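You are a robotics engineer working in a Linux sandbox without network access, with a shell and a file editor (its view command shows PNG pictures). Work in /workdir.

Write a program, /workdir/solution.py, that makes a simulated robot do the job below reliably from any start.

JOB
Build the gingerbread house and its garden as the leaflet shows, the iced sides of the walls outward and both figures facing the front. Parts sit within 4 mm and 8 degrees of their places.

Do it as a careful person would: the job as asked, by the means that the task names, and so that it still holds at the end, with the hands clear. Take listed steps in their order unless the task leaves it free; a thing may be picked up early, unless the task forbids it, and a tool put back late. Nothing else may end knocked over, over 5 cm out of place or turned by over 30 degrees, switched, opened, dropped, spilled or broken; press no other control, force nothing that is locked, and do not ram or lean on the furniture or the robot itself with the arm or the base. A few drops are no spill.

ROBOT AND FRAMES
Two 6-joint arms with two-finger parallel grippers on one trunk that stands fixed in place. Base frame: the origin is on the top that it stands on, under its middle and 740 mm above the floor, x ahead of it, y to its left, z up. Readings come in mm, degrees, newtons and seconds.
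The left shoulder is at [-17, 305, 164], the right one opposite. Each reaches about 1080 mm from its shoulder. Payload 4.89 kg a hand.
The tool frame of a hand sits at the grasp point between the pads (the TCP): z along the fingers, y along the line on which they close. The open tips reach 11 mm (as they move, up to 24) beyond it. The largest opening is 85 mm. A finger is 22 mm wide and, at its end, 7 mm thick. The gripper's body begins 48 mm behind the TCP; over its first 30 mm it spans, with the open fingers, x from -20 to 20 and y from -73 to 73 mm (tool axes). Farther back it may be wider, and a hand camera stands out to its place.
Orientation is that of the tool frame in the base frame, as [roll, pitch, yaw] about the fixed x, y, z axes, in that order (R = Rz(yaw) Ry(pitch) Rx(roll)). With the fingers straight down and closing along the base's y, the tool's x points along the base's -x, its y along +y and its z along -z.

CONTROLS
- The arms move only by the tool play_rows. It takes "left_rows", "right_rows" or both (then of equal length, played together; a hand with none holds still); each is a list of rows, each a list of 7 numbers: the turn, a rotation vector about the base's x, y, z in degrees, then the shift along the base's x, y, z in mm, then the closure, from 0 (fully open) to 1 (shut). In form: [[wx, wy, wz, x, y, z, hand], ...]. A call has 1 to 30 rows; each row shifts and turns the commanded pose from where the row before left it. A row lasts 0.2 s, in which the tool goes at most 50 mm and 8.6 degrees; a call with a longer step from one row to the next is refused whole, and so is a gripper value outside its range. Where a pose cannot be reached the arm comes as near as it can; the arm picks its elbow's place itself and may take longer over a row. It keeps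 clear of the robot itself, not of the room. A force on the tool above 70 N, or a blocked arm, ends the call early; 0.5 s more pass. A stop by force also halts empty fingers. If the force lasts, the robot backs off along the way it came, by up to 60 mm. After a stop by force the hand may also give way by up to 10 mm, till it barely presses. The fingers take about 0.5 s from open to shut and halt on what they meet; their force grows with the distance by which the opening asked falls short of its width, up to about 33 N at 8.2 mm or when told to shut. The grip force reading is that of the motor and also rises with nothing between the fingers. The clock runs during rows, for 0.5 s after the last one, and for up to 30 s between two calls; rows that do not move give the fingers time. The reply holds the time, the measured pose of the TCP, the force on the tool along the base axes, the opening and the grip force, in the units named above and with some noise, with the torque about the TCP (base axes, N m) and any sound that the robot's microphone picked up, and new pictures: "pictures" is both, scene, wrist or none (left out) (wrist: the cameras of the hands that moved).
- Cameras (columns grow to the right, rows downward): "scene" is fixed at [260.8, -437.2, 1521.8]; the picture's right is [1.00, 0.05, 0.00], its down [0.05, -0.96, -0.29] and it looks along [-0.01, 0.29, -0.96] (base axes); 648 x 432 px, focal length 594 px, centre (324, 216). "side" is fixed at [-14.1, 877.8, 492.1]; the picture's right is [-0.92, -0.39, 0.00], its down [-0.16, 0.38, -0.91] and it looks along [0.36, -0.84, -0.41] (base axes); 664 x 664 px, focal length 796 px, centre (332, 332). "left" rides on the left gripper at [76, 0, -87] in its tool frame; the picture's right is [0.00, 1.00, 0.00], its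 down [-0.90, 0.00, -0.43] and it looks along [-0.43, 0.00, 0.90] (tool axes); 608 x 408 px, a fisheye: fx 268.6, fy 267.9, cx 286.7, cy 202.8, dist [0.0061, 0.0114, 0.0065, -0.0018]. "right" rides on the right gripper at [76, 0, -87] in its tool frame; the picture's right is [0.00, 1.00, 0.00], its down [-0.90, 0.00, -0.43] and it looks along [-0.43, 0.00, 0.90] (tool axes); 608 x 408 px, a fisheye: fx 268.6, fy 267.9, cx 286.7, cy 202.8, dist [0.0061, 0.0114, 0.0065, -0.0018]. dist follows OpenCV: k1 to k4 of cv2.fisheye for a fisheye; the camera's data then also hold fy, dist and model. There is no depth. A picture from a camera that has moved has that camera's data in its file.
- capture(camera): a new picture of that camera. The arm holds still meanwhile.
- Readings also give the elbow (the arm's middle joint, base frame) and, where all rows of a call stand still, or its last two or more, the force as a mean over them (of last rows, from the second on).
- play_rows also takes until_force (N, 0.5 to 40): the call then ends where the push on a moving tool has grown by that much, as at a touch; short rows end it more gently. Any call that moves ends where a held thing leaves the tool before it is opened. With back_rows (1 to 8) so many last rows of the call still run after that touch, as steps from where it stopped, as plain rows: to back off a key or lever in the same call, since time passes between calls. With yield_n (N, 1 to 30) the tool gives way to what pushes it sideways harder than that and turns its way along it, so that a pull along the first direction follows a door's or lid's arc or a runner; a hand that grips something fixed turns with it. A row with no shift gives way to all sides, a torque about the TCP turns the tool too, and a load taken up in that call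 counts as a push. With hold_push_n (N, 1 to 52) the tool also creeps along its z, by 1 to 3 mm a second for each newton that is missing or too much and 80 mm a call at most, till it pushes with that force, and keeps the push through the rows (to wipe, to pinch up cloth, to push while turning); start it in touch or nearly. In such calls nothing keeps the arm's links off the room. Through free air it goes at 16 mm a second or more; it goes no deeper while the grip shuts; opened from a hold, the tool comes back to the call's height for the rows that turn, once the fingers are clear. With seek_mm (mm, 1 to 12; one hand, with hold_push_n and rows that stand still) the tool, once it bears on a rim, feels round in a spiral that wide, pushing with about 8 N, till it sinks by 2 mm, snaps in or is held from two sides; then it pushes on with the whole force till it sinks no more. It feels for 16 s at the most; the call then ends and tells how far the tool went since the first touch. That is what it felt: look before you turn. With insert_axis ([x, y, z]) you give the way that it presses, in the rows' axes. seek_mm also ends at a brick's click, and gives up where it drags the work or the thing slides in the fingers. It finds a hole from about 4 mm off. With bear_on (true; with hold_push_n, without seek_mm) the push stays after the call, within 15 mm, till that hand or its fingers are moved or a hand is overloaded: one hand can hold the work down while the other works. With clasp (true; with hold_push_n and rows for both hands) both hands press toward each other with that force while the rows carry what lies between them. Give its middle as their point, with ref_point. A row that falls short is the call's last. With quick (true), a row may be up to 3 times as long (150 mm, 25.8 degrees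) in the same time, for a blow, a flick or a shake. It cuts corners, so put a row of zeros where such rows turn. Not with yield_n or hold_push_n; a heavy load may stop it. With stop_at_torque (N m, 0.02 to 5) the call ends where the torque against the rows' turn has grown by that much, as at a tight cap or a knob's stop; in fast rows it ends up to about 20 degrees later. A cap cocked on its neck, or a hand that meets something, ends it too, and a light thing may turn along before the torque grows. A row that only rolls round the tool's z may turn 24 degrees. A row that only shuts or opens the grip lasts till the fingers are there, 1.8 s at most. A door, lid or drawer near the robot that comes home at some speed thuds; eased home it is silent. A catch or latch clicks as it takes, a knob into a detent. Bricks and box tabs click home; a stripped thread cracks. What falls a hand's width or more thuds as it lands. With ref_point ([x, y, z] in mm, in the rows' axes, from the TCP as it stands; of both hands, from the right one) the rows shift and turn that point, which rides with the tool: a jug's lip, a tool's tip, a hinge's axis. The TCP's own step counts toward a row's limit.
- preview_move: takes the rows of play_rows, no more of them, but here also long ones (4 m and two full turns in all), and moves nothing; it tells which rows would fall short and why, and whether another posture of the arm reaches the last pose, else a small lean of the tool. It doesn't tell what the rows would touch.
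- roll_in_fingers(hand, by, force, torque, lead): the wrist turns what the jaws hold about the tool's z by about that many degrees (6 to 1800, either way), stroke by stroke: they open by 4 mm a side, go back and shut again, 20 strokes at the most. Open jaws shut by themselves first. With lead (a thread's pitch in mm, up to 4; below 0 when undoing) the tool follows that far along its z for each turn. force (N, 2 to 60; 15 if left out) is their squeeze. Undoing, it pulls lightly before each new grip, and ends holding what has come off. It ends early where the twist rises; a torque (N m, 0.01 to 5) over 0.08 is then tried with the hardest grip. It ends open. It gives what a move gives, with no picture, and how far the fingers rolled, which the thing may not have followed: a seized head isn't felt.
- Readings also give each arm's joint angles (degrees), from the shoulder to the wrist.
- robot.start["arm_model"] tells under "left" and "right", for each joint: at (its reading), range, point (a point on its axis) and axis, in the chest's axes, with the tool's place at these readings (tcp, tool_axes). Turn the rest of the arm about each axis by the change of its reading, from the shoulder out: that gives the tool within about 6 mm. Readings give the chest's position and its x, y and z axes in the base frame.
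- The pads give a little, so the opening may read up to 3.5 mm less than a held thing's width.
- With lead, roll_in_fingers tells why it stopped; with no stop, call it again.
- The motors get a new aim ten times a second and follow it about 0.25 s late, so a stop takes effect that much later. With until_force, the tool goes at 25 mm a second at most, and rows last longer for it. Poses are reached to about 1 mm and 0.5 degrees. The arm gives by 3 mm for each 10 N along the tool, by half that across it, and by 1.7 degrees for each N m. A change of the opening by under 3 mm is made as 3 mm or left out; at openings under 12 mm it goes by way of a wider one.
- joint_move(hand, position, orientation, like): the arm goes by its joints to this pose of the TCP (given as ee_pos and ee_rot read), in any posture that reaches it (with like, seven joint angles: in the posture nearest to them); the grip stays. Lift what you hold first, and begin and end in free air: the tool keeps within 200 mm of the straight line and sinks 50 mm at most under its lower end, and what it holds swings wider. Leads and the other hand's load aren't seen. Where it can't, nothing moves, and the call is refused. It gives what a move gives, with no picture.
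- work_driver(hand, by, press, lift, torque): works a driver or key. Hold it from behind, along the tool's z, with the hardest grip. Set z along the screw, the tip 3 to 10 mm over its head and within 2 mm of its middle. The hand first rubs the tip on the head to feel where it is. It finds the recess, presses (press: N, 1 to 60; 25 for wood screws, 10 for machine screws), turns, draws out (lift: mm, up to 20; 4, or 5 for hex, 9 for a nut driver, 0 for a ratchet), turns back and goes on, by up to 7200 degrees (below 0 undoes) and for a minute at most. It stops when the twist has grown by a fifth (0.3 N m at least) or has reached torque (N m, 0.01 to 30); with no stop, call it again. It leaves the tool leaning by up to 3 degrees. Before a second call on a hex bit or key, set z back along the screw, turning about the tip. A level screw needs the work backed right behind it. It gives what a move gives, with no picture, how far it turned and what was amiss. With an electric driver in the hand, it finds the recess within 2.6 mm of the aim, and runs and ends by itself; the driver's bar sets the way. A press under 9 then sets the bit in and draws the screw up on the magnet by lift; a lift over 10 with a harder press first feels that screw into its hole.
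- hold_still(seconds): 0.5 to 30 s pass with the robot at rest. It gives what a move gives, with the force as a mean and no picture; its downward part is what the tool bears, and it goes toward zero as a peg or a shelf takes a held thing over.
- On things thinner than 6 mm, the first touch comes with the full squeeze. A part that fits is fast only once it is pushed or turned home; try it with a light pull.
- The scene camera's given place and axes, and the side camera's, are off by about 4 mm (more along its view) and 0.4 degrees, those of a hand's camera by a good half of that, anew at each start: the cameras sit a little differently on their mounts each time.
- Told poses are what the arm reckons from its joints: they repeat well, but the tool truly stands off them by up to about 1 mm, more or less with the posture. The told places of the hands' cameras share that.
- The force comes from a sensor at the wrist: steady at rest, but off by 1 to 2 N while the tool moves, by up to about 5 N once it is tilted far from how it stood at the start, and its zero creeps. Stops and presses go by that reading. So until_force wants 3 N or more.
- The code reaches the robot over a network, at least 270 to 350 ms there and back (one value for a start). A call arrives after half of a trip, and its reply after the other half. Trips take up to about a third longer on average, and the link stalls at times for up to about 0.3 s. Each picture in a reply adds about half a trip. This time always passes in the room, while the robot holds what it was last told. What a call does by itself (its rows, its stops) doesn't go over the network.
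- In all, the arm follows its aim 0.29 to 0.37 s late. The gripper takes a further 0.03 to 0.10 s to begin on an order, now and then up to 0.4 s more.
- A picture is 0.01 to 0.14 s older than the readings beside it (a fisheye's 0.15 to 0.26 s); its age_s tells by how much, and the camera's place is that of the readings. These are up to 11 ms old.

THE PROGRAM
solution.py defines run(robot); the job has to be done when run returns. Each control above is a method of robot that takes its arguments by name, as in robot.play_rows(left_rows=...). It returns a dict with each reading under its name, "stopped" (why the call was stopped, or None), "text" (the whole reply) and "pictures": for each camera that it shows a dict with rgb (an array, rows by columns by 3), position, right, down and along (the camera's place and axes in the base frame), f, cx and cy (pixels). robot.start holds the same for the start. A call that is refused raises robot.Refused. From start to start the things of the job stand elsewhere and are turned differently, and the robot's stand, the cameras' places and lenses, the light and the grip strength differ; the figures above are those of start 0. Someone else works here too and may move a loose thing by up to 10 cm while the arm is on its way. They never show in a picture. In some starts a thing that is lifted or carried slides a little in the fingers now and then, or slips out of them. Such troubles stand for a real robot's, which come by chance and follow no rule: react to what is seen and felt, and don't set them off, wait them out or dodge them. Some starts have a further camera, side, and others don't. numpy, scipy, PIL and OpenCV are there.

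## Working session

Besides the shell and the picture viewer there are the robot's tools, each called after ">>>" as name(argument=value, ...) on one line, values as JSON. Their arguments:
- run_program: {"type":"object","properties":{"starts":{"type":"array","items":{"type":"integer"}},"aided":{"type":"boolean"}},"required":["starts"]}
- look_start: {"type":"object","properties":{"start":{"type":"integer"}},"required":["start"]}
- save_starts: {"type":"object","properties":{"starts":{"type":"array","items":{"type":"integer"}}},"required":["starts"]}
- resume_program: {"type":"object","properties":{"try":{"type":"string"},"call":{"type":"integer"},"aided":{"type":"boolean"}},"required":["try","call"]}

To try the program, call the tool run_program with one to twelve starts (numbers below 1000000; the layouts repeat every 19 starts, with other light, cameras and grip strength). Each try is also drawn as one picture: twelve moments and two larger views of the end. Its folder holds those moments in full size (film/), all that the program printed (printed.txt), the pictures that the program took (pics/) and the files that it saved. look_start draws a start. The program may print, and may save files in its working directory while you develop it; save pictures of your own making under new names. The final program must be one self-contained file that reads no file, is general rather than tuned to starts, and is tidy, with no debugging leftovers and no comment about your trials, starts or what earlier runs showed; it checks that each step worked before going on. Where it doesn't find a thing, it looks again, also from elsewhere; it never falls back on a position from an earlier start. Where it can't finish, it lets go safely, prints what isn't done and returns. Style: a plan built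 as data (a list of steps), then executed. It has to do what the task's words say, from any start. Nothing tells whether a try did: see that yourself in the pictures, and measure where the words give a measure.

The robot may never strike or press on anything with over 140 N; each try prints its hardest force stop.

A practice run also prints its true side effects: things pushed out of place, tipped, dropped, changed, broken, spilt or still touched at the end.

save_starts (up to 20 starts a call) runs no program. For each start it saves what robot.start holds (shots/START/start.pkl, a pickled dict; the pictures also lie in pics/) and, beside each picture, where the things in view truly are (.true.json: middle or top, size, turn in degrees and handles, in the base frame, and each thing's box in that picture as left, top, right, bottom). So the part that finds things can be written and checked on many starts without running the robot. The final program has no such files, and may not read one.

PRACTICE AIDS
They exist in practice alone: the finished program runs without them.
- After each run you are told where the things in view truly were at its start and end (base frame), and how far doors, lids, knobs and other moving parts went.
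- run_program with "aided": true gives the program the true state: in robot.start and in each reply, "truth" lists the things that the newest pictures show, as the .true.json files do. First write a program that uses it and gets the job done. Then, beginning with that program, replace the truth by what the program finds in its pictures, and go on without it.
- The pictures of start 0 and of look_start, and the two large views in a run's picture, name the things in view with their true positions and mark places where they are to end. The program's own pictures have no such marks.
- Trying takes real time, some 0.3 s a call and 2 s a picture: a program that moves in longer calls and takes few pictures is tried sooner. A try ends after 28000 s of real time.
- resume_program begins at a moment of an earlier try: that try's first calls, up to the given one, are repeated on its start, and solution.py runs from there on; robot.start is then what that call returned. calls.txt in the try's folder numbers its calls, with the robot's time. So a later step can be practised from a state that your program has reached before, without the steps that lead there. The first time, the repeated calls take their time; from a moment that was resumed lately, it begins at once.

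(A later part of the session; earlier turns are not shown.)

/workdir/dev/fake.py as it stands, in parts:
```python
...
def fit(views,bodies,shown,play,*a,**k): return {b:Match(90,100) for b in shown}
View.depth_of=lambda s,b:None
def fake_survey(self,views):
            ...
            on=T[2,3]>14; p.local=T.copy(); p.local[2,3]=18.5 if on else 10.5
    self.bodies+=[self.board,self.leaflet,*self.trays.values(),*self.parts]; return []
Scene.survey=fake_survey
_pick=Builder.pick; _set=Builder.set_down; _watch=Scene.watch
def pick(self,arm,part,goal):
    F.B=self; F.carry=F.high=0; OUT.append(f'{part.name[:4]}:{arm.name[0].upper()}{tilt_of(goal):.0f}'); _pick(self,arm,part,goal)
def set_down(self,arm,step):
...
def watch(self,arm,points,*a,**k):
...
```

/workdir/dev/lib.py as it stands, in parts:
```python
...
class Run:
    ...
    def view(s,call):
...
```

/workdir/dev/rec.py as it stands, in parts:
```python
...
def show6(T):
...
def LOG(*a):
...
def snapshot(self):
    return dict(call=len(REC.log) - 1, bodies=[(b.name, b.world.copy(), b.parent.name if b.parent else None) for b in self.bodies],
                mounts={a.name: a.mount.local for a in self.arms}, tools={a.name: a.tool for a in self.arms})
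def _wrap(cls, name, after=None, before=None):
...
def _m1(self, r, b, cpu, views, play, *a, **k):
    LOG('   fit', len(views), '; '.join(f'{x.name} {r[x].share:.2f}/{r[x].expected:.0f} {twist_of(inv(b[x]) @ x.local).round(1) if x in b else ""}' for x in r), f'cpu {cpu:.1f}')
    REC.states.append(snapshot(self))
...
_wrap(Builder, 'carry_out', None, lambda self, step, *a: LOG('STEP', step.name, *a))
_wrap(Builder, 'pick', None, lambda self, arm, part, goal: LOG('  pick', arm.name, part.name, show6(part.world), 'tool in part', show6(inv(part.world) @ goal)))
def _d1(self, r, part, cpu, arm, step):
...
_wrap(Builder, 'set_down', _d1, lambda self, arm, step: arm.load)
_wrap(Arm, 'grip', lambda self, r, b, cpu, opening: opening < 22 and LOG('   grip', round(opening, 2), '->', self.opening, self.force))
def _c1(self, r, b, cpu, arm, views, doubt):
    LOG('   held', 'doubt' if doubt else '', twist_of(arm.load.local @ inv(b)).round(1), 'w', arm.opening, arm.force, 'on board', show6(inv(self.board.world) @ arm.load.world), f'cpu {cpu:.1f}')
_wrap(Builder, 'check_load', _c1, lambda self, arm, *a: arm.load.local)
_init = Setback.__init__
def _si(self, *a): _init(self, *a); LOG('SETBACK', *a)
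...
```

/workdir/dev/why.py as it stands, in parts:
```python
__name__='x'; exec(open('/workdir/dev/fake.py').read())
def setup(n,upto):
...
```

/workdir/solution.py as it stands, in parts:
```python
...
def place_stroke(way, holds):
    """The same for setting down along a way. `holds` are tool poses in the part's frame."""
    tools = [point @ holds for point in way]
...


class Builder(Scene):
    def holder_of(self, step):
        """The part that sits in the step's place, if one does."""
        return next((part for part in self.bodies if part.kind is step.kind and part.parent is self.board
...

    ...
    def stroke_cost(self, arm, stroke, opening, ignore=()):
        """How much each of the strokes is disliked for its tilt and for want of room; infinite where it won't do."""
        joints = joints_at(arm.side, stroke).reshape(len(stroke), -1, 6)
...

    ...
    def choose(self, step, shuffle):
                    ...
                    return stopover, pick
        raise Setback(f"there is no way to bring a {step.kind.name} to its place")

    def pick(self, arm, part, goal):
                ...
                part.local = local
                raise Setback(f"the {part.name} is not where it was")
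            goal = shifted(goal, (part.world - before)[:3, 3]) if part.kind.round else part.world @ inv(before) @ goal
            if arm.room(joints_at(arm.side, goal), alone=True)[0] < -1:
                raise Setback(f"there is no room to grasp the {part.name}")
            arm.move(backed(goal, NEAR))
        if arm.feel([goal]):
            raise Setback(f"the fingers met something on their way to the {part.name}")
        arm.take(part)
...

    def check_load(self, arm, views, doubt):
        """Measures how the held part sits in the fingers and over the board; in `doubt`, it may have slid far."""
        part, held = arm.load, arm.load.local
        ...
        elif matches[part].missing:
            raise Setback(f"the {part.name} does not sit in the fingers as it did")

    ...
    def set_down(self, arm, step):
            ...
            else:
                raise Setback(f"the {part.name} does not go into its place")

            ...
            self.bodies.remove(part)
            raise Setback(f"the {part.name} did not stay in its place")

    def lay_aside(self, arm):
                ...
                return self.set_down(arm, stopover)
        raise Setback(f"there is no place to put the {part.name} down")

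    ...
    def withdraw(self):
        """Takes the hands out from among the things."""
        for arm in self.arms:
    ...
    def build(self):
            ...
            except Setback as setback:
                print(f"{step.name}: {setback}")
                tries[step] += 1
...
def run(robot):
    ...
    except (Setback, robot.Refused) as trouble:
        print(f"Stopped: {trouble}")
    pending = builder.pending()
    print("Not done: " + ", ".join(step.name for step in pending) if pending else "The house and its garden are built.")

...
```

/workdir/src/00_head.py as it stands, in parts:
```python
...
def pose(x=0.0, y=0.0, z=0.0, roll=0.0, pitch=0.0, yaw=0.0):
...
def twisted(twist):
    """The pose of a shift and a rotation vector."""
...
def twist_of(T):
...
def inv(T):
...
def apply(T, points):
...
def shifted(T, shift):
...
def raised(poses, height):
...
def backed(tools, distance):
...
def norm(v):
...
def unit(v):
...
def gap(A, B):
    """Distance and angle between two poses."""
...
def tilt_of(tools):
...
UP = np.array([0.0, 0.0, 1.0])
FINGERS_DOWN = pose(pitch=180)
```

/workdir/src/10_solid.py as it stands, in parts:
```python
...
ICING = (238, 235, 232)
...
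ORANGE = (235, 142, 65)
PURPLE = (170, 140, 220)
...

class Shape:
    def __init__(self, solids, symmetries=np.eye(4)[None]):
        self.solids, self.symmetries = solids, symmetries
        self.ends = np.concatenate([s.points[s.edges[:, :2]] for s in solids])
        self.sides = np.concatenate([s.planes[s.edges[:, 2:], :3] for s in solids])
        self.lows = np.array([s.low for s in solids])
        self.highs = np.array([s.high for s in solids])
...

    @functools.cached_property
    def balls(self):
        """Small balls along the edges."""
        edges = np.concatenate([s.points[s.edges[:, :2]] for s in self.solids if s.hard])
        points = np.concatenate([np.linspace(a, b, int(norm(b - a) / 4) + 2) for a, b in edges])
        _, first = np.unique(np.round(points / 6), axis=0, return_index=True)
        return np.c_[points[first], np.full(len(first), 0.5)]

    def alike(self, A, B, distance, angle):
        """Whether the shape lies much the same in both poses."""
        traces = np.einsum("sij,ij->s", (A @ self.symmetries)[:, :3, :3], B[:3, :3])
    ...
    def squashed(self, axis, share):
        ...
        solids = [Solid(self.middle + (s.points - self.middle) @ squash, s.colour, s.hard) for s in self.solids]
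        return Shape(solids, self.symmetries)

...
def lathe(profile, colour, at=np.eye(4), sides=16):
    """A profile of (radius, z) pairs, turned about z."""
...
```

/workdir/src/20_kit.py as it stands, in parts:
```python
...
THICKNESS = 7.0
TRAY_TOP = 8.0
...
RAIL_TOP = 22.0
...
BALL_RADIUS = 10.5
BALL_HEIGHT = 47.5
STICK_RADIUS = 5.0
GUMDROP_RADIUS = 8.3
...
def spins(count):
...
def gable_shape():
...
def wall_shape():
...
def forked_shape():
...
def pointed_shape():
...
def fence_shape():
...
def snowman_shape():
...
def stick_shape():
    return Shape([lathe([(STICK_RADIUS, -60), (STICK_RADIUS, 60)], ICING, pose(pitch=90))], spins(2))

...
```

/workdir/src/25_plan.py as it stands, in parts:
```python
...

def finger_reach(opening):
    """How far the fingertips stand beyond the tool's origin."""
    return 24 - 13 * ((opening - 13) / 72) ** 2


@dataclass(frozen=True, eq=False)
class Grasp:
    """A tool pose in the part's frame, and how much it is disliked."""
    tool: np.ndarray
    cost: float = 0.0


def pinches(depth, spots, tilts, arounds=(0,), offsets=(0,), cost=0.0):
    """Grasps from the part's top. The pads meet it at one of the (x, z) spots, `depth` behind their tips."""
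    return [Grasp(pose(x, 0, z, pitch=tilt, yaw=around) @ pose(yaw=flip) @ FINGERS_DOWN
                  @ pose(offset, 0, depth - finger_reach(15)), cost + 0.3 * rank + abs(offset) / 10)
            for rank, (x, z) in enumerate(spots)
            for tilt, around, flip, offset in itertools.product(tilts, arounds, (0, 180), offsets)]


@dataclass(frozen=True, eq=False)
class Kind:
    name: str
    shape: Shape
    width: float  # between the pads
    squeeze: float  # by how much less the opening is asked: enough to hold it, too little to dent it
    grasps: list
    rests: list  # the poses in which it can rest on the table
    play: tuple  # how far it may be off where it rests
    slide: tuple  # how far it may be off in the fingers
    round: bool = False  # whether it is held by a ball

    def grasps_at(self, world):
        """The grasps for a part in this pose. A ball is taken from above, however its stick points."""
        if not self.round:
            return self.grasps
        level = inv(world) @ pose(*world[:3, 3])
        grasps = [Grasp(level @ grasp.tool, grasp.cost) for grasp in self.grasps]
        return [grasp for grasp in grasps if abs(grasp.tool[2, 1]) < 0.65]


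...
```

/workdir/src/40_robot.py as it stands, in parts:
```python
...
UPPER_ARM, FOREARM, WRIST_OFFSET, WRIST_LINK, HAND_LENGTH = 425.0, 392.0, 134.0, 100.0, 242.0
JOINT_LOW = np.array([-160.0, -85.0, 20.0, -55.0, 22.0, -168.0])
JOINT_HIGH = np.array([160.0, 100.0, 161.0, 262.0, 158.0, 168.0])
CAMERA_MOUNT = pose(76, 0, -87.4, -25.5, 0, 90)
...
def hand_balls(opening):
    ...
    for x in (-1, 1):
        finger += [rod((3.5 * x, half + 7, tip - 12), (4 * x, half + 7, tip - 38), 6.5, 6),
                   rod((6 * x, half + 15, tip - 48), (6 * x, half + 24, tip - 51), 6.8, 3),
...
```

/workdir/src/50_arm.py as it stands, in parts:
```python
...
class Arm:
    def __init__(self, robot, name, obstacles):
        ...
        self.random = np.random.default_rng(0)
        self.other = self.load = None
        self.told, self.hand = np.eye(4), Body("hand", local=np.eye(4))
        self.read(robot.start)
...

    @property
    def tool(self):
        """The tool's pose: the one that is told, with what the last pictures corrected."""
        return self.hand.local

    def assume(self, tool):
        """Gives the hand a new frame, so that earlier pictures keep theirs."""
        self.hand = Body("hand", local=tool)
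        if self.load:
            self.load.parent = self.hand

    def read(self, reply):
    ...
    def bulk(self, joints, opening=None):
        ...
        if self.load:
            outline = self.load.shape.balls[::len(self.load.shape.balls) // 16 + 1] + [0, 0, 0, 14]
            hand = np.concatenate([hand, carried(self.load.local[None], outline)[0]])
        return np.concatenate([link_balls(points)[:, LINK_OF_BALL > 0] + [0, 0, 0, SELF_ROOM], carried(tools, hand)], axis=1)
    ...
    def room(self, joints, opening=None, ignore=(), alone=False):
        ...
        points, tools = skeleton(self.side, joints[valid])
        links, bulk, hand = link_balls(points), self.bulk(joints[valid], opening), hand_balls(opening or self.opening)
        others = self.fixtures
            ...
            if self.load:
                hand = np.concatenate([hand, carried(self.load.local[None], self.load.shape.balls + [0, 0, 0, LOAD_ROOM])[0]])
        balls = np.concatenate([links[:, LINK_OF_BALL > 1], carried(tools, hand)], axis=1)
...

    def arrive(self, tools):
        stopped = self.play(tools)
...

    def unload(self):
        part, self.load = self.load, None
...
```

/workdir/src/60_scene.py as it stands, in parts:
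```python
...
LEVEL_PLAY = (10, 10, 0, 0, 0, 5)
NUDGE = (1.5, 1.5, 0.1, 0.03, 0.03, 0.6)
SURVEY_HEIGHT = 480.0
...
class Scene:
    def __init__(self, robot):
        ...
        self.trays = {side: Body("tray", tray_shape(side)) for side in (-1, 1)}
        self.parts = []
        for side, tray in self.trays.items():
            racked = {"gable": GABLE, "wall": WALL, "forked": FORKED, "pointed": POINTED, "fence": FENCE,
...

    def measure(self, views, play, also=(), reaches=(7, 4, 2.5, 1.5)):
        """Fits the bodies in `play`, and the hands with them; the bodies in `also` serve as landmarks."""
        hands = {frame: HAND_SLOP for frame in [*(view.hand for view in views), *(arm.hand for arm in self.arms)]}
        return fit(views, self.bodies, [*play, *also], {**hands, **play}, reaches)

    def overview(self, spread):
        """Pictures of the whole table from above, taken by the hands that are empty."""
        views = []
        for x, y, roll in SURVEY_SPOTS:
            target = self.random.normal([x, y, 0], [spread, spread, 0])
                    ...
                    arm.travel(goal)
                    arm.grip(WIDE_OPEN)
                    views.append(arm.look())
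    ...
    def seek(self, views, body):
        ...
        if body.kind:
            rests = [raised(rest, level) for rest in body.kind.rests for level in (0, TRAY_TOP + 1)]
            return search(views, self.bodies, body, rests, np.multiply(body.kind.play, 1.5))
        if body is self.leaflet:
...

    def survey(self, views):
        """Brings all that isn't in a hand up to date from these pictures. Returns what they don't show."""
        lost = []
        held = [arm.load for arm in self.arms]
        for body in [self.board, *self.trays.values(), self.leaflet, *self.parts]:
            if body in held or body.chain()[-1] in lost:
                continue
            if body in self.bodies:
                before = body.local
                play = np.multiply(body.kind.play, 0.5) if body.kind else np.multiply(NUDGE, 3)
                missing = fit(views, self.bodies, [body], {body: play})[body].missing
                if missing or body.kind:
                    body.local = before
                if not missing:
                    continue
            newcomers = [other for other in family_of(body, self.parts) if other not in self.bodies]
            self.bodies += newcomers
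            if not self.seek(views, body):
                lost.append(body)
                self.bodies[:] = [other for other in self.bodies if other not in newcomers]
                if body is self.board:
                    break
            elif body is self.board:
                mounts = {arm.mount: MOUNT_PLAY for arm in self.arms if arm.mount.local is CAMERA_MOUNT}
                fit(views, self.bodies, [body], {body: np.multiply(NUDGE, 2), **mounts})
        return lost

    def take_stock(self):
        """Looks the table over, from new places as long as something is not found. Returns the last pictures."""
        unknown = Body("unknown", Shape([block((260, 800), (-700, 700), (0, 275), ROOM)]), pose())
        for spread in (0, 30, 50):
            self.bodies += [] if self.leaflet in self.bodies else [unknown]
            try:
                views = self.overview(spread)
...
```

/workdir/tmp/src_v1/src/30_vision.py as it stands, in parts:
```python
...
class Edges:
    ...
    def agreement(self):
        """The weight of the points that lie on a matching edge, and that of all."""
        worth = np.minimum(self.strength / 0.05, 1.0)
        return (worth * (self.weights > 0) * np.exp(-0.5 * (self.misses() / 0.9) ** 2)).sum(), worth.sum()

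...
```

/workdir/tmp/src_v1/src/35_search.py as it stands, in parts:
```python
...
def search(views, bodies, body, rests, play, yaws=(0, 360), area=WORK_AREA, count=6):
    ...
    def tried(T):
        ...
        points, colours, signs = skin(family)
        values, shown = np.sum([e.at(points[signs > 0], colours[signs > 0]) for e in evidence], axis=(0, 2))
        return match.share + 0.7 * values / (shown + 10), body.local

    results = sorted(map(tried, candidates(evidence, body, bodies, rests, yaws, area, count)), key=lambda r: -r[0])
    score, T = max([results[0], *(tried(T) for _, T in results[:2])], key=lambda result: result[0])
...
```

View /workdir/tmp/a.png

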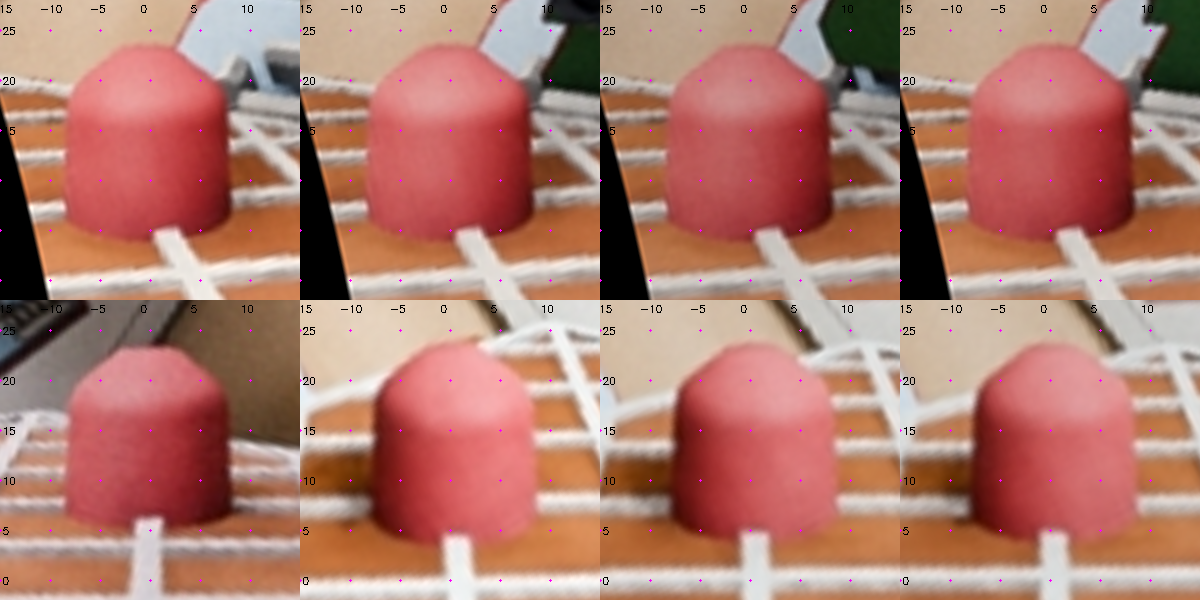

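```bash
cd /workdir; cp -r src tmp/src_012; python3 - <<'E'
def sub(path, old, new, count=1):
    s=open(path).read(); assert s.count(old)>=1,(path,old); 
    if count==1: assert s.count(old)==1,(path,old,s.count(old))
    open(path,'w').write(s.replace(old,new))
def between(path, a, b, new):
    s=open(path).read(); i=s.index(a); j=s.index(b,i) if b else len(s); open(path,'w').write(s[:i]+new+s[j:])

# ---- shapes
sub('src/10_solid.py','''class Shape:
    def __init__(self, solids, symmetries=np.eye(4)[None]):
        self.solids, self.symmetries = solids, symmetries
''','''class Shape:
    """`clarity` is the share of its edges that can be expected to show in the given colours."""

    def __init__(self, solids, symmetries=np.eye(4)[None], clarity=1.0):
        self.solids, self.symmetries, self.clarity = solids, symmetries, clarity
''')
sub('src/10_solid.py','''    def alike(self''','''    @functools.cached_property
    def outline(self):
        """A few points that stand for it."""
        return self.balls[::len(self.balls) // 25 + 1, :3]

    def resting(self, turn):
        """The pose in which it rests on the ground, turned so."""
        return raised(turn, -min(apply(turn, s.points)[:, 2].min() for s in self.solids if s.hard))

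    def alike(self''')
sub('src/10_solid.py','return Shape(solids, self.symmetries)','return Shape(solids, self.symmetries, self.clarity)')
sub('src/20_kit.py','''    return Shape([lathe([(STICK_RADIUS, -60), (STICK_RADIUS, 60)], ICING, pose(pitch=90))], spins(2))''',
'''    return Shape([lathe([(STICK_RADIUS, -59.7), (STICK_RADIUS, 59.7)], ICING, pose(pitch=90))], spins(2), clarity=0.65)''')
sub('src/20_kit.py','STICK_RADIUS = 5.0','STICK_RADIUS = 5.1')
sub('src/30_vision.py','''        return (worth * (self.weights > 0) * np.exp(-0.5 * (self.misses() / 0.9) ** 2)).sum(), worth.sum()''',
'''        found = worth * (self.weights > 0) * np.exp(-0.5 * (self.misses() / 0.9) ** 2)
        return found.sum(), worth.sum() * self.body.shape.clarity''')
sub('src/30_vision.py','"""The weight of the points that lie on a matching edge, and that of all."""','"""The weight of the points that lie on a matching edge, and the weight to be expected."""')

# ---- kinds
between('src/25_plan.py','def finger_reach','@dataclass(frozen=True, eq=False)\nclass Step','''def finger_reach(opening):
    """How far the fingertips stand beyond the tool's origin."""
    return math.sqrt(57.2 ** 2 - (opening / 2 - 6.5) ** 2) - 33.2


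@dataclass(frozen=True, eq=False)
class Grip:
    """A way to hold a part."""
    width: float  # between the pads
    squeezes: tuple  # by how much less the opening is asked, try after try: enough to hold, too little to dent
    depth: float  # how far behind their tips the pads meet the part
    slide: tuple  # how far the part may be off in the fingers, in the tool's axes
    holds: np.ndarray  # tool poses in the part's frame
    costs: np.ndarray  # how much each of them is disliked


def pinch(width, squeezes, depth, slide, spots, tilts, arounds=(0, 180), offset=0, cost=0.0):
    """The pads meet the part at one of the spots, `offset` from their middle toward their lower edge.

    A spot is a frame with y along the closing line and z toward an untilted hand. Earlier spots are preferred."""
    holds = np.array([[spot @ pose(pitch=tilt, yaw=around) @ pose(-offset, yaw=flip) @ FINGERS_DOWN
                       for tilt, around, flip in itertools.product(tilts, arounds, (0, 180))] for spot in spots])
    costs = cost + np.repeat(0.3 * np.arange(len(spots)), holds.shape[1])
    return Grip(width, squeezes, depth, slide, backed(holds.reshape(-1, 4, 4), finger_reach(width) - depth), costs)


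def stepwise(first):
    return tuple(first + 0.6 * k for k in range(8))


def by_faces(*spots):
    """A grip for a flat part that stands, at one of these (x, z) spots."""
    return pinch(THICKNESS, (0.5, 0.55, 0.6, 0.65, 0.7, 1.4), 9, (5, 0.5, 5, 0.8, 5, 0.8),
                 [pose(x, 0, z) for x, z in spots], range(-60, 61, 12), arounds=[0])


def by_edges(width, *spots):
    """A grip for a plate that lies on either face: the corners of the pads stop just short of the ground."""
    faces = [spot @ pose(pitch=face) @ pose(z=THICKNESS / 2 - 1) for spot in spots for face in (0, 180)]
    return pinch(width, stepwise(2), 3, (3, 1.5, 3, 3, 12, 3), faces, (12, 24, 36, 48, 60), offset=8, cost=4)


def across(x, z, slope=0):
    """A spot in the middle plane of a flat part, for fingers that close along its x, or at a slope to it."""
    return pose(x, 0, z, pitch=-slope) @ pose(pitch=90, yaw=90)


@dataclass(frozen=True, eq=False)
class Kind:
    name: str
    shape: Shape
    grips: list
    rests: list  # the poses in which it can rest on bare ground
    stands: list  # the poses in which it can stand in a rack
    play: tuple  # how far it may be off where it rests
    round: bool = False  # whether it is held by a ball

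    def holds(self, grip, world):
        """The grip's holds and their costs, for a part in this pose. A ball is taken from above, however it lies."""
        if not self.round:
            return grip.holds, grip.costs
        holds = inv(world) @ pose(*world[:3, 3]) @ grip.holds
        askew = np.abs(holds[:, 2, 1])
        return holds[askew < 0.6], (grip.costs + 3 * askew)[askew < 0.6]


def flat_kind(name, shape, *grips, on_end=()):
    rests = [shape.resting(pose(roll=roll)) for roll in (90, -90, 0)]
    stands = [pose(), *(shape.resting(pose(pitch=side * pitch) @ pose(*-shape.middle * UP)) for pitch in on_end for side in (-1, 1))]
    return Kind(name, shape, grips, rests, stands, (3, 2, 2, 1.5, 1.5, 3))


def roof_kind():
    shape, gumdrop, around = roof_shape(), [pose(z=14.5)], range(0, 360, 15)
    width, slide = 2 * GUMDROP_RADIUS, (2, 2, 2, 4, 4, 5)
    grips = [pinch(width, stepwise(2.7), 5, slide, gumdrop, [0], around[:12]),
             pinch(width, stepwise(2.7), 3.5, slide, gumdrop, (12, 24), around, offset=5, cost=1.5),
             pinch(width, stepwise(2.7), 3.5, slide, gumdrop, (36, 48), around, offset=7.5, cost=2.5),
             by_edges(75, *(pose(x, 0, THICKNESS / 2) for x in (0, -30, 30)))]
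    rests = [pose(), shape.resting(pose(roll=155)), shape.resting(pose(pitch=165))]
    stands = [shape.resting(pose(pitch=90, yaw=90) @ pose(z=-THICKNESS / 2))]
    return Kind("roof panel", shape, grips, rests, stands, (4, 4, 2, 1.5, 1.5, 4))


def stick_kind():
    shape, spots = stick_shape(), [pose(x) for x in (0, 15, -15, 35, -35)]
    grips = [pinch(2 * STICK_RADIUS, stepwise(1.6), 3, (4, 0.7, 2, 1, 5, 1), spots, [0], [0]),
             pinch(2 * STICK_RADIUS, stepwise(1.6), 2.5, (4, 0.7, 2, 1, 8, 1), spots, (10, 25, 40), offset=8.5, cost=2)]
    return Kind("candy stick", shape, grips, [shape.resting(pose())], [], (4, 4, 2, 0, 2, 4))


def lollipop_kind(name, colour):
    shape = lollipop_shape(colour)
    grips = [pinch(2 * BALL_RADIUS, stepwise(2.5), depth, (2, 1, 2, 8, 8, 8), [pose()], tilts, range(0, 360, 15), offset, cost)
             for depth, tilts, offset, cost in ((8, range(0, 61, 10), 0, 0), (5, range(20, 61, 10), 6, 1))]
    rests = [shape.resting(pose(roll=100)), shape.resting(pose(roll=80)), shape.resting(pose())]
    return Kind(name, shape, grips, [rests[1], rests[0], rests[2]], [], (4, 4, 4, 7, 7, 0), round=True)


TREE_TIERS = by_edges(42.8, across(0, 30.5)), by_edges(30.8, across(0, 49))
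GABLE = flat_kind("gable", gable_shape(), by_faces((0, 87), (0, 93), (30, 66), (-30, 66)),
                  by_edges(76, across(30, 35, 70), across(-30, 35, -70)), on_end=[106.5])
WALL = flat_kind("wall", wall_shape(), by_faces((0, 45), (0, 49), (30, 45), (-30, 45)),
                 by_edges(56, *(across(x, 28, 90) for x in (0, 28, -28))), on_end=[90])
FORKED = flat_kind("forked tree half", forked_shape(), by_faces((0, 47), (0, 51)), *TREE_TIERS)
POINTED = flat_kind("pointed tree half", pointed_shape(), by_faces((0, 71), (0, 72), (0, 58)), *TREE_TIERS)
MAN = flat_kind("gingerbread man", man_shape(), by_faces((0, 54), (0, 59), (-5, 59), (5, 59)),
                by_edges(43.4, across(0, 38.8)), by_edges(20.2, across(0, 54)))
SNOWMAN = flat_kind("snowman", snowman_shape(), by_faces((0, 54), (0, 60), (-5, 60), (5, 60)),
                    by_edges(22.6, across(0, 45)), by_edges(31.4, across(0, 24)))
FENCE = flat_kind("fence", fence_shape(), by_faces((0, 26), (0, 30), (24, 27), (-24, 27)), by_edges(72, across(0, 25)),
                  pinch(72, stepwise(2), 8, (3, 1, 4, 2, 5, 2), [pose(z=24, yaw=90)], range(0, 49, 12), cost=2))
ROOF = roof_kind()
STICK = stick_kind()
ORANGE_LOLLIPOP = lollipop_kind("orange lollipop", ORANGE)
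PURPLE_LOLLIPOP = lollipop_kind("purple lollipop", PURPLE)


''')
sub('src/25_plan.py','''    rests = [shape.resting(pose(roll=100)), shape.resting(pose(roll=80)), shape.resting(pose())]
    return Kind(name, shape, grips, [rests[1], rests[0], rests[2]], [], (4, 4, 4, 7, 7, 0), round=True)''',
'''    rests = [shape.resting(pose(roll=roll)) for roll in (80, 0)]
    return Kind(name, shape, grips, rests, [], (4, 4, 4, 7, 7, 0), round=True)''')

# ---- robot
sub('src/40_robot.py','''JOINT_LOW = np.array([-160.0, -85.0, 20.0, -55.0, 22.0, -168.0])
JOINT_HIGH = np.array([160.0, 100.0, 161.0, 262.0, 158.0, 168.0])''','''JOINT_LOW = np.array([-160.0, -85.0, 20.0, -55.0, 22.0, -162.0])
JOINT_HIGH = np.array([160.0, 100.0, 156.5, 262.0, 158.0, 162.0])''')
sub('src/40_robot.py','''        finger += [rod((3.5 * x, half + 7, tip - 12)''','''        finger += [rod((9.7 * x, half + 1.4, tip - 1.4), (9.7 * x, half + 5.6, tip - 1.4), 1.5, 2),
                   rod((3.5 * x, half + 7, tip - 12)''')

# ---- arm
p='src/50_arm.py'
sub(p,'''        self.other = self.load = None
''','''        self.other = self.load = self.grip = None
        self.seat = Body("seat")  # the frame between the pads that the load rides in
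''')
sub(p,'''        self.hand = Body("hand", local=tool)
        if self.load:
            self.load.parent = self.hand
''','''        self.hand = self.seat.parent = Body("hand", local=tool)
''')
sub(p,'''    def assume(self, tool):''','''    @property
    def hold(self):
        """The tool's pose in the frame of its load."""
        return inv(self.seat.local @ self.load.local)

    def assume(self, tool):''')
sub(p,'''            outline = self.load.shape.balls[::len(self.load.shape.balls) // 16 + 1] + [0, 0, 0, 14]
            hand = np.concatenate([hand, carried(self.load.local[None], outline)[0]])''',
'''            hand = np.concatenate([hand, np.insert(apply(inv(self.hold), self.load.shape.outline), 3, 13, axis=1)])''')
sub(p,'''carried(self.load.local[None], self.load.shape.balls + [0, 0, 0, LOAD_ROOM])[0]])''','''carried(inv(self.hold)[None], self.load.shape.balls + [0, 0, 0, LOAD_ROOM])[0]])''')
between(p,'    def arrive(self, tools):','    def unload(self):','''    def arrive(self, tools, **options):
        """The same, where it has to get to the last pose unless it is to stop at a touch. Returns whether it did stop."""
        stopped = self.play(tools, **options)
        distance, angle = gap(self.tool, tools[-1])
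        if not (stopped and options) and (stopped or distance > 3.5 or angle > 2):
            raise Setback(f"the {self.name} arm did not arrive ({stopped or 'it fell short'})")
        return stopped is not None

    def move(self, goal, step=30.0):
        self.arrive(straight(self.tool, goal, eased(efforts(np.array([self.tool, goal]), step, 5.0)[0])))

    def feel(self, goals, force=4.0):
        """Goes slowly through the goals and stops at a touch. Returns whether there was one."""
        corners = np.array([self.tool, *goals])
        counts = np.ceil(efforts(corners, 4.0, 2.5) + 1)
        tools = [straight(a, b, 1 - (1 - np.arange(1, count + 1) / count) ** 1.2) for a, b, count in zip(corners, goals, counts)]
        return self.arrive(np.concatenate(tools), until_force=force)

    def open_to(self, opening):
        self.closure = closure_for(opening)
        self.play(np.array([self.tool] * 3))

    def take(self, part, grip, hold):
        """Shuts the fingers on the part, a little farther each time till they hold it."""
        for squeeze in grip.squeezes:
            self.open_to(grip.width - squeeze)
            if self.force > 3 and abs(self.opening - grip.width) < 3.5 + grip.width / 25:
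                self.load, self.grip = part, grip
                self.seat.local = pose(z=finger_reach(grip.width) - grip.depth)
                part.put(self.tool @ inv(hold), self.seat)
                part.shape = part.kind.shape.squashed(hold[:3, 1], min(0.03, 0.6 / grip.width))
                return
            self.open_to(grip.width + 6)
        raise Setback(f"the fingers did not get hold of the {part.name}")

''')
sub(p,'''        links, bulk, hand = link_balls(points), self.bulk(joints[valid], opening), hand_balls(opening or self.opening)''',
'''        opening = min(opening or self.opening, WIDE_OPEN)
        links, bulk, hand = link_balls(points), self.bulk(joints[valid], opening), hand_balls(opening)''')

# ---- search
p='src/35_search.py'
sub(p,'''        values, shown = np.sum([e.at(points[signs > 0], colours[signs > 0]) for e in evidence], axis=(0, 2))
        return match.share + 0.7 * values / (shown + 10), body.local
''','''        values, shown = np.sum([e.at(points[signs > 0], colours[signs > 0]) for e in evidence], axis=(0, 2))
        doubles = sum(other.shape is body.shape and body.shape.alike(body.world, other.world, 12, 25) for other in known)
        return match.share + 0.7 * values / (shown + 10) - doubles, body.local
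''')
s=open('src/30_vision.py').read().rstrip('\n')+'''


def settle(views, bodies, body, frame, starts, play):
    """Fits the body by the frame that carries it, from each of several starts, and keeps the best outcome.

    A start is a pose of the frame and how much it is disliked."""
    def tried(start, cost):
        frame.local = start
        match = fit(views, bodies, [body], {frame: play}, (9, 5, 2.5, 1.5))[body]
        return match.found - 0.3 * match.expected - cost, frame.local

    frame.local = max(itertools.starmap(tried, starts), key=lambda outcome: outcome[0])[1]


'''
open('src/30_vision.py','w').write(s)

# ---- scene
p='src/60_scene.py'
sub(p,'''NUDGE = (''','''LOOSE_PLAY = (5, 5, 5, 8, 8, 8)
NUDGE = (''')
sub(p,'''        self.parts = []
''','''        self.parts, self.unsure = [], set()
''')
between(p,'    def measure(self','    def overview','''    def measure(self, views, play, also=(), reaches=(7, 4, 2.5, 1.5)):
        """Fits the frames in `play`, and the hands with them; the bodies in `also` are matched, too."""
        hands = {frame: HAND_SLOP for frame in [*(view.hand for view in views), *(arm.hand for arm in self.arms)]}
        return fit(views, self.bodies, [body for body in [*play, *also] if body.shape], {**hands, **play}, reaches)

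    def ground_near(self, part):
        return {body: NUDGE for body in (self.board, *self.trays.values()) if norm(body.world[:2, 3] - part.world[:2, 3]) < 220}

''')
sub(p,'arm.grip(','arm.open_to(',2)
sub(p,'''            rests = [raised(rest, level) for rest in body.kind.rests for level in (0, TRAY_TOP + 1)]
            return search(views, self.bodies, body, rests, np.multiply(body.kind.play, 1.5))''',
'''            rests = [raised(rest, level) for rest in body.kind.rests for level in (0, TRAY_TOP, RAIL_TOP - 4)]
            return search(views, self.bodies, body, rests, LOOSE_PLAY)''')
between(p,'    def survey(self','    def take_stock','''    def survey(self, views):
        """Brings all that isn't in a hand up to date from these pictures. Returns what is not found."""
        lost = []
        held = [arm.load for arm in self.arms]
        for body in [self.board, *self.trays.values(), self.leaflet, *self.parts]:
            if body in held or body.chain()[-1] in lost:
                continue
            known, before = body in self.bodies, Body(body.name, local=body.local, parent=body.parent)
            if known:
                play = np.multiply(body.kind.play, 0.5) if body.kind else np.multiply(NUDGE, 3)
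                missing = fit(views, self.bodies, [body], {body: play})[body].missing
                if missing or body.kind:
                    body.local = before.local
                if not missing:
                    continue
            newcomers = [other for other in family_of(body, self.parts) if other not in self.bodies]
            self.bodies += newcomers
            self.unsure.add(body)
            found = self.seek(views, body)
            if known and body.kind:
                if body.shape.alike(body.world, before.world, 8, 12):
                    body.local, body.parent = before.local, before.parent
            elif not found:
                lost.append(body)
                self.bodies[:] = [other for other in self.bodies if other not in newcomers]
                if body is self.board:
                    break
            elif body is self.board:
                mounts = {arm.mount: MOUNT_PLAY for arm in self.arms if arm.mount.local is CAMERA_MOUNT}
                fit(views, self.bodies, [body], {body: np.multiply(NUDGE, 2), **mounts})
        return lost

''')
s=open(p).read().rstrip('\n')+'''

    def inspect(self, part):
        """Finds from close pictures just how a loose part lies, and which face it shows."""
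        views = []
        for arm in sorted(self.arms, key=lambda arm: -arm.side * part.world[1, 3]):
            for _ in range(0 if arm.load else 2 - len(views)):
                views += self.watch(arm, apply(part.world, part.shape.outline), views)
        if not views:
            return
        middle = pose(*part.shape.middle)
        jolts = self.random.normal(0, LOOSE_PLAY, (8, 6)) * np.linspace(0, 1.3, 8)[:, None]
        starts = [(part.local @ pose(yaw=flip) @ middle @ twisted(jolt) @ inv(middle), flip / 90) for jolt in jolts for flip in (0, 180)]
        settle(views, self.bodies, part, part, starts, LOOSE_PLAY)
        if self.measure(views, {**self.ground_near(part), part: part.kind.play})[part].missing:
            self.bodies.remove(part)
            raise Setback(f"the {part.name} is not where it seemed to be")
        self.unsure.remove(part)


'''
open(p,'w').write(s)
E
cat > src/70_work.py <<'E'
# ----------------------------------------------------------------------------
# The work: choosing a grasp, picking a part up and setting it down
# ----------------------------------------------------------------------------

FAR, NEAR = 90.0, 36.0
LIFT, HOVER, RETREAT = 35.0, 22.0, 45.0
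PICK_GAP, RELEASE_GAP = 16.0, 9.0
LEAST_ROOM = 0.8
STEEPEST = 76.0
TRIES = 12

Picks = collections.namedtuple("Picks", "arm part grip holds costs")
Pick = collections.namedtuple("Pick", "arm part grip hold cost")


def approach_stroke(tools):
    """The poses that a hand passes on its way to a grasp, as a stack of stacks."""
    return np.array([backed(tools, distance) for distance in (0, 12, NEAR, FAR)])


def lift_stroke(tools):
    return np.array([raised(tools, height) for height in (0, 15, LIFT)])


def place_stroke(way, holds):
    """The same for setting down along a way. `holds` are tool poses in the part's frame."""
    tools = [point @ holds for point in way]
    midway = straight(way[-2], way[-1], [0.5])[0] @ holds
    return np.array([*tools[::-1], midway, raised(tools[0], HOVER), *(backed(tools[-1], d) for d in (15, RETREAT))])


def turns_of(kind):
    return kind.shape.symmetries[::len(kind.shape.symmetries) // 24 or 1]


class Planner(Scene):
    def holder_of(self, step):
        """The part that sits in the step's place, if one does."""
        held = [arm.load for arm in self.arms]
        return next((part for part in self.bodies if part.kind is step.kind and part not in held
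                     and part.shape.alike(part.world, self.board.world @ step.place, 4, 8)), None)

    def pending(self):
        return [step for step in PLAN if not self.holder_of(step)]

    def spares(self, kind):
        """The parts of a kind that are still to be built in. One that lies on the board has to go first."""
        built = [self.holder_of(step) for step in PLAN]
        parts = [part for part in self.bodies if part.kind is kind and part not in built]
        middles = [apply(inv(self.board.world) @ part.world, part.shape.middle) for part in parts]
        return [part for part, middle in zip(parts, middles) if (np.abs(middle) < self.board.shape.high)[:2].all()] or parts

    def stroke_costs(self, arm, stroke, opening, ignore=()):
        """How much each of the strokes is disliked for its tilt and for want of room; infinite where it won't do."""
        joints = joints_at(arm.side, stroke).reshape(len(stroke), -1, 6)
        room = np.where((np.abs(joints - joints[0]).max((0, 2)) < 60) & (tilt_of(stroke[0]) < STEEPEST), np.inf, -np.inf)
        beside = np.full((len(PARKS), len(room)), np.inf)
        for stage in joints:
            hopeful = np.flatnonzero(room > LEAST_ROOM)
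            for batch in np.array_split(hopeful, len(hopeful) // 200 + 1) if len(hopeful) else ():
                room[batch] = np.minimum(room[batch], arm.room(stage[batch], opening, ignore, alone=True))
                beside[:, batch] = np.minimum(beside[:, batch], [arm.room_to_other(stage[batch], park) for park in PARKS])
        room = np.minimum(room, beside.max(0) - 4)
        cost = (tilt_of(stroke[0]) / 45) ** 2 + 3 / np.clip(room, LEAST_ROOM, 8)
        return np.where(room > LEAST_ROOM, cost + norm(stroke[0, :, :2, 3] - SHOULDER[:2] * [1, arm.side]) / 600, np.inf)

    def place_costs(self, arm, step, part, grip, holds):
        """The same for the step, for each hold and each of the like ways to turn the part."""
        stroke = place_stroke(self.board.world @ step.way, (turns_of(step.kind) @ holds[:, None]).reshape(-1, 4, 4))
        return self.stroke_costs(arm, stroke, grip.width + RELEASE_GAP, [part]).reshape(len(holds), -1)

    def load_costs(self, arm, step):
        return self.place_costs(arm, step, arm.load, arm.grip, arm.hold[None])[0]

    def picks_of(self, part, shuffle=0.0):
        """All the ways to pick the part up."""
        found = []
        for arm, grip in itertools.product(self.arms, part.kind.grips):
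            holds, costs = part.kind.holds(grip, part.world)
            for stroke, opening, ignore in ((approach_stroke, grip.width + PICK_GAP, []), (lift_stroke, grip.width, [part])):
                if len(holds):
                    costs = costs + self.stroke_costs(arm, stroke(part.world @ holds), opening, ignore) / 2
                    holds, costs = holds[costs < np.inf], costs[costs < np.inf]
            if len(holds):
                found.append(Picks(arm, part, grip, holds, costs + self.random.uniform(0, shuffle, len(costs))))
        return found

    def picks_after(self, stopover, part):
        before = part.local, part.parent
        part.local, part.parent = stopover.place, self.board
        picks = self.picks_of(part)
        part.local, part.parent = before
        return picks

    def best_pick(self, step, picks):
        """Of these picks the one that suits the step best, or None."""
        place, options = self.board.world @ step.place, []
        for arm, part, grip, holds, costs in picks:
            likely = np.argsort(costs + (tilt_of(place @ holds) / 45) ** 2)[:600 // len(turns_of(step.kind))]
            costs = costs[likely] + self.place_costs(arm, step, part, grip, holds[likely]).min(1)
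            costs += norm(part.world[:3, 3] - place[:3, 3]) / 200
            options += [Pick(arm, part, grip, holds[likely[costs.argmin()]], costs.min())] if costs.min() < np.inf else []
        return min(options, key=lambda pick: pick.cost, default=None)

    def stopovers(self, part):
        """Steps that put the part down in a free place near it: standing in a rack, or lying on the table."""
        def nearest(places, others, needed, count):
            places = np.reshape(places, (-1, 4, 4))
            places = places[room_among(carried(places, part.kind.shape.balls), others, table=False) > needed]
            return inv(self.board.world) @ places[np.argsort(norm(places[:, :3, 3] - part.world[:3, 3]))[:count]]

        others, steps = [other for other in self.bodies if other is not part], []
        racks = [tray.world @ pose(side * x, y, TRAY_TOP, yaw=yaw) for side, tray in self.trays.items()
                 for x, y, _ in RACKS.values() for yaw in (0, 180)]
        for stand in part.kind.stands:
            places = nearest([rack @ stand for rack in racks], [other for other in others if other.kind], 6, 14)
            steps += [Step("rack", part.kind, place, (raised(place, 16), raised(place, -0.5))) for place in places]
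        for rest in part.kind.rests[:-1] or part.kind.rests:
            spots = self.random.uniform([200, -520, 0], [600, 660, 360], (150, 3))
            places = nearest([pose(x, y, yaw=yaw) @ rest for x, y, yaw in spots], others, 30, 14)
            steps += [Step("table", part.kind, place, (raised(place, 16), raised(place, 1))) for place in places]
        return steps

    def detour(self, step, part, picks):
        """A stopover from which the part gets to its place, straight or by way of a second one, and the pick for it."""
        stopovers = self.stopovers(part)
        onward = functools.cache(lambda stopover: self.picks_after(stopover, part))
        last = functools.cache(lambda stopover: self.best_pick(step, onward(stopover)))
        firsts = sorted(((first, pick) for first in stopovers if (pick := self.best_pick(first, picks))), key=lambda o: o[1].cost)
        options = list(itertools.islice((option for option in firsts if last(option[0])), 6))
        if options:
            return min(options, key=lambda option: option[1].cost + last(option[0]).cost)
        return next(((first, pick) for first, pick in firsts
                     if any(last(second) and self.best_pick(second, onward(first)) for second in stopovers)), None)

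    def choose(self, step, shuffle):
        """The step to take, and the pick for it: this one, or else one that lays a part more handily."""
        picks = {part: self.picks_of(part, shuffle) for part in self.spares(step.kind)}
        if pick := self.best_pick(step, sum(picks.values(), [])):
            return step, pick
        for part in picks:
            if option := self.detour(step, part, picks[part]):
                return option
        raise Setback(f"there is no way to bring a {step.kind.name} to its place")


class Builder(Planner):
    fumbles = 0  # how often the part in hand could not be set down

    def pick(self, arm, part, grip, hold):
        goal = part.world @ hold
        arm.claim(np.concatenate([approach_stroke(goal), lift_stroke(goal)]))
        arm.travel(backed(goal, FAR))
        arm.open_to(grip.width + PICK_GAP)
        self.unsure.add(part)
        views = []
        for _ in range(2):
            views.append(arm.look())
            before, local = part.world, part.local
            if not self.measure(views, {**self.ground_near(part), part: part.kind.play})[part].good:
                part.local = local
                raise Setback(f"the {part.name} is not where it was")
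            goal = shifted(goal, (part.world - before)[:3, 3]) if part.kind.round else part.world @ hold
            if arm.room(joints_at(arm.side, goal), alone=True)[0] < -1:
                raise Setback(f"there is no room to grasp the {part.name}")
            arm.move(backed(goal, NEAR))
        if arm.feel([goal]):
            raise Setback(f"the fingers met something on their way to the {part.name}")
        arm.take(part, grip, inv(part.world) @ goal)
        self.unsure.remove(part)
        self.fumbles = 0
        arm.move(raised(arm.tool, LIFT), step=12)

    def neighbours(self, part):
        return [other for other in family_of(self.board, self.bodies)[1:]
                if other is not part and norm(other.world[:3, 3] - part.world[:3, 3]) < 130]

    def check_load(self, arm, views, doubt):
        """Measures how the held part sits in the fingers and over the board; in `doubt`, it may have slid far."""
        part, seat, held = arm.load, arm.seat, arm.seat.local
        if doubt:
            down = unit(arm.seat.world[2, :3] * [-1, 0, -1])
            depths, rolls = ([0], (0, -12, 12)) if part.kind.round else ((0, 7, 14), [0])
            widest = 4 * arm.grip.slide[4]
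            starts = [(held @ pose(*depth * down, pitch=turn) @ pose(roll=roll), 0.1 * (depth + abs(turn) + abs(roll)))
                      for depth, roll, turn in itertools.product(depths, rolls, np.linspace(-widest, widest, int(widest / 9) * 2 + 1))]
            settle(views, self.bodies, part, seat, starts, arm.grip.slide)
        play = {**self.ground_near(part), seat: np.multiply(arm.grip.slide, 0.4)}
        matches = self.measure(views, play, [part, *self.neighbours(part)], (9, 6, 4, 2.5, 1.5))
        for ground in self.ground_near(part).keys() & matches.keys():
            if matches[ground].missing and matches[ground].expected > 300:
                seat.local = held
                raise Setback(f"the {ground.name} is not where it was")
        if matches[part].missing:
            seat.local = held
            if doubt:
                raise Setback(f"the {part.name} does not sit in the fingers as it did")
            self.check_load(arm, views, True)

    def set_down(self, arm, step):
        part, costs = arm.load, self.load_costs(arm, step)
        turn = turns_of(step.kind)[costs.argmin()]
        self.fumbles += 1

        def tool_for(point):
            return self.board.world @ point @ turn @ arm.hold

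        stroke = place_stroke(self.board.world @ step.way, turn @ arm.hold)
        arm.claim(stroke)
        arm.travel(raised(tool_for(step.way[0]), HOVER))
        points = np.concatenate([apply(self.board.world @ point, part.shape.outline) for point in step.way[-2:]])
        views = [arm.look()]
        for _ in range(2 if part.kind.round else 1):
            views += self.watch(arm.other, points, views, stroke)
        eyes = [arm, arm.other][:len(views)]
        self.check_load(arm, views, True)

        for last, point in zip((raised(step.way[0], HOVER), *step.way), step.way):
            for _ in range(3):
                goals = [tool_for(last), tool_for(point)]
                if arm.room(joints_at(arm.side, goals), ignore=[part], alone=True).min() < -1:
                    raise Setback(f"the {part.name} has shifted too far in the fingers")
                touched = arm.feel(goals)
                self.check_load(arm, [eye.look() for eye in eyes], touched)
                if part.shape.alike(part.world, self.board.world @ point, 2.2, 3):
                    break
                arm.feel([tool_for(last) @ inv(tool_for(point)) @ arm.tool] if touched else [tool_for(last)], force=8)
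            else:
                raise Setback(f"the {part.name} does not go into its place")

        arm.unload().put(self.board.world @ step.place @ turn, self.board)
        arm.open_to(arm.grip.width + RELEASE_GAP)
        arm.move(backed(arm.tool, RETREAT), step=12)
        play = {**self.ground_near(part), part: part.kind.play}
        if self.measure([eye.look() for eye in eyes], play, self.neighbours(part))[part].missing:
            self.bodies.remove(part)
            raise Setback(f"the {part.name} did not stay in its place")

    def let_go(self, arm):
        """Lowers the load onto a free patch of the table, however it is held, and opens the fingers."""
        part, reach = arm.load, 1.5 * arm.load.shape.radius
        spots = self.random.uniform([200, -520, 0], [600, 660, 0], (200, 3))
        others = [body for body in self.bodies if body is not part]
        room = room_among(np.insert(spots, 3, 0, axis=1)[:, None], others, table=False, enough=reach + 30)
        for spot in spots[np.argsort(norm(spots - arm.tool[:3, 3]) / 20 - room)][:20]:
            low = shifted(arm.tool, spot + 8 * UP - apply(arm.tool, [0, 0, finger_reach(arm.opening)]))
            joints = joints_at(arm.side, [low, raised(low, 2 * reach)])
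            if arm.room(joints, ignore=[part], alone=True).min() > 0 and (way := arm.route(joints[1])) is not None:
                arm.follow(way)
                arm.feel([low], force=3)
                self.bodies.remove(arm.unload())
                arm.open_to(arm.grip.width + PICK_GAP)
                return arm.move(backed(arm.tool, FAR), step=12)
        raise Setback(f"there is no place to put the {part.name} down")

    def lay_aside(self, arm):
        stopovers = self.stopovers(arm.load) if self.fumbles < 4 else []
        costs = [self.load_costs(arm, stopover).min() + 5 * (stopover.name == "table") for stopover in stopovers]
        if min(costs, default=np.inf) == np.inf:
            return self.let_go(arm)
        self.set_down(arm, stopovers[np.argmin(costs)])

    def carry_out(self, step, tries):
        """Takes the step, or a step toward it."""
        for arm in self.arms:
            if arm.load:
                fitting = arm.load.kind is step.kind and self.fumbles < 3 and self.load_costs(arm, step).min() < np.inf
                return self.set_down(arm, step) if fitting else self.lay_aside(arm)
        for part in self.spares(step.kind):
            if part in self.unsure:
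                self.inspect(part)
        step, pick = self.choose(step, shuffle=0.4 * tries)
        self.pick(pick.arm, pick.part, pick.grip, pick.hold)
        if self.load_costs(pick.arm, step).min() < np.inf:
            self.set_down(pick.arm, step)

    def withdraw(self):
        """Takes the hands out from among the things."""
        for arm in self.arms:
            if arm.room(arm.joints)[0] < TRAVEL_ROOM and arm.tool[2, 3] < 200:
                arm.feel([raised(arm.tool, RETREAT) if arm.load else backed(arm.tool, RETREAT)], force=8)

    def build(self):
        """Works through the plan. After a setback, and at the end, the whole table is looked over."""
        tries, in_doubt = collections.Counter(), False
        while (pending := self.pending()) or in_doubt:
            step = pending[0] if pending else PLAN[-1]
            if tries[step] == TRIES:
                return
            try:
                if in_doubt:
                    self.withdraw()
                    self.take_stock()
                    in_doubt = False
                else:
                    self.carry_out(step, tries[step])
                    tries[step] += 1
                    in_doubt = not self.pending()
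            except Setback as setback:
                print(f"{step.name}: {setback}")
                tries[step] += 1
                in_doubt = True

    def leave(self):
        self.withdraw()
        for arm in self.arms:
            if arm.load:
                self.let_go(arm)
        for arm in self.arms:
            arm.park()


def run(robot):
    builder = Builder(robot)
    try:
        for arm in builder.arms:
            arm.move(raised(arm.tool, max(380 - arm.tool[2, 3], 0)))
        builder.calibrate(builder.take_stock())
        builder.build()
        builder.leave()
    except (Setback, robot.Refused) as trouble:
        print(f"Stopped: {trouble}")
    pending = builder.pending()
    print("Not done: " + ", ".join(step.name for step in pending) if pending else "The house and its garden are built.")
E
python3 - <<'E'
s=open('/workdir/dev/fake.py').read()
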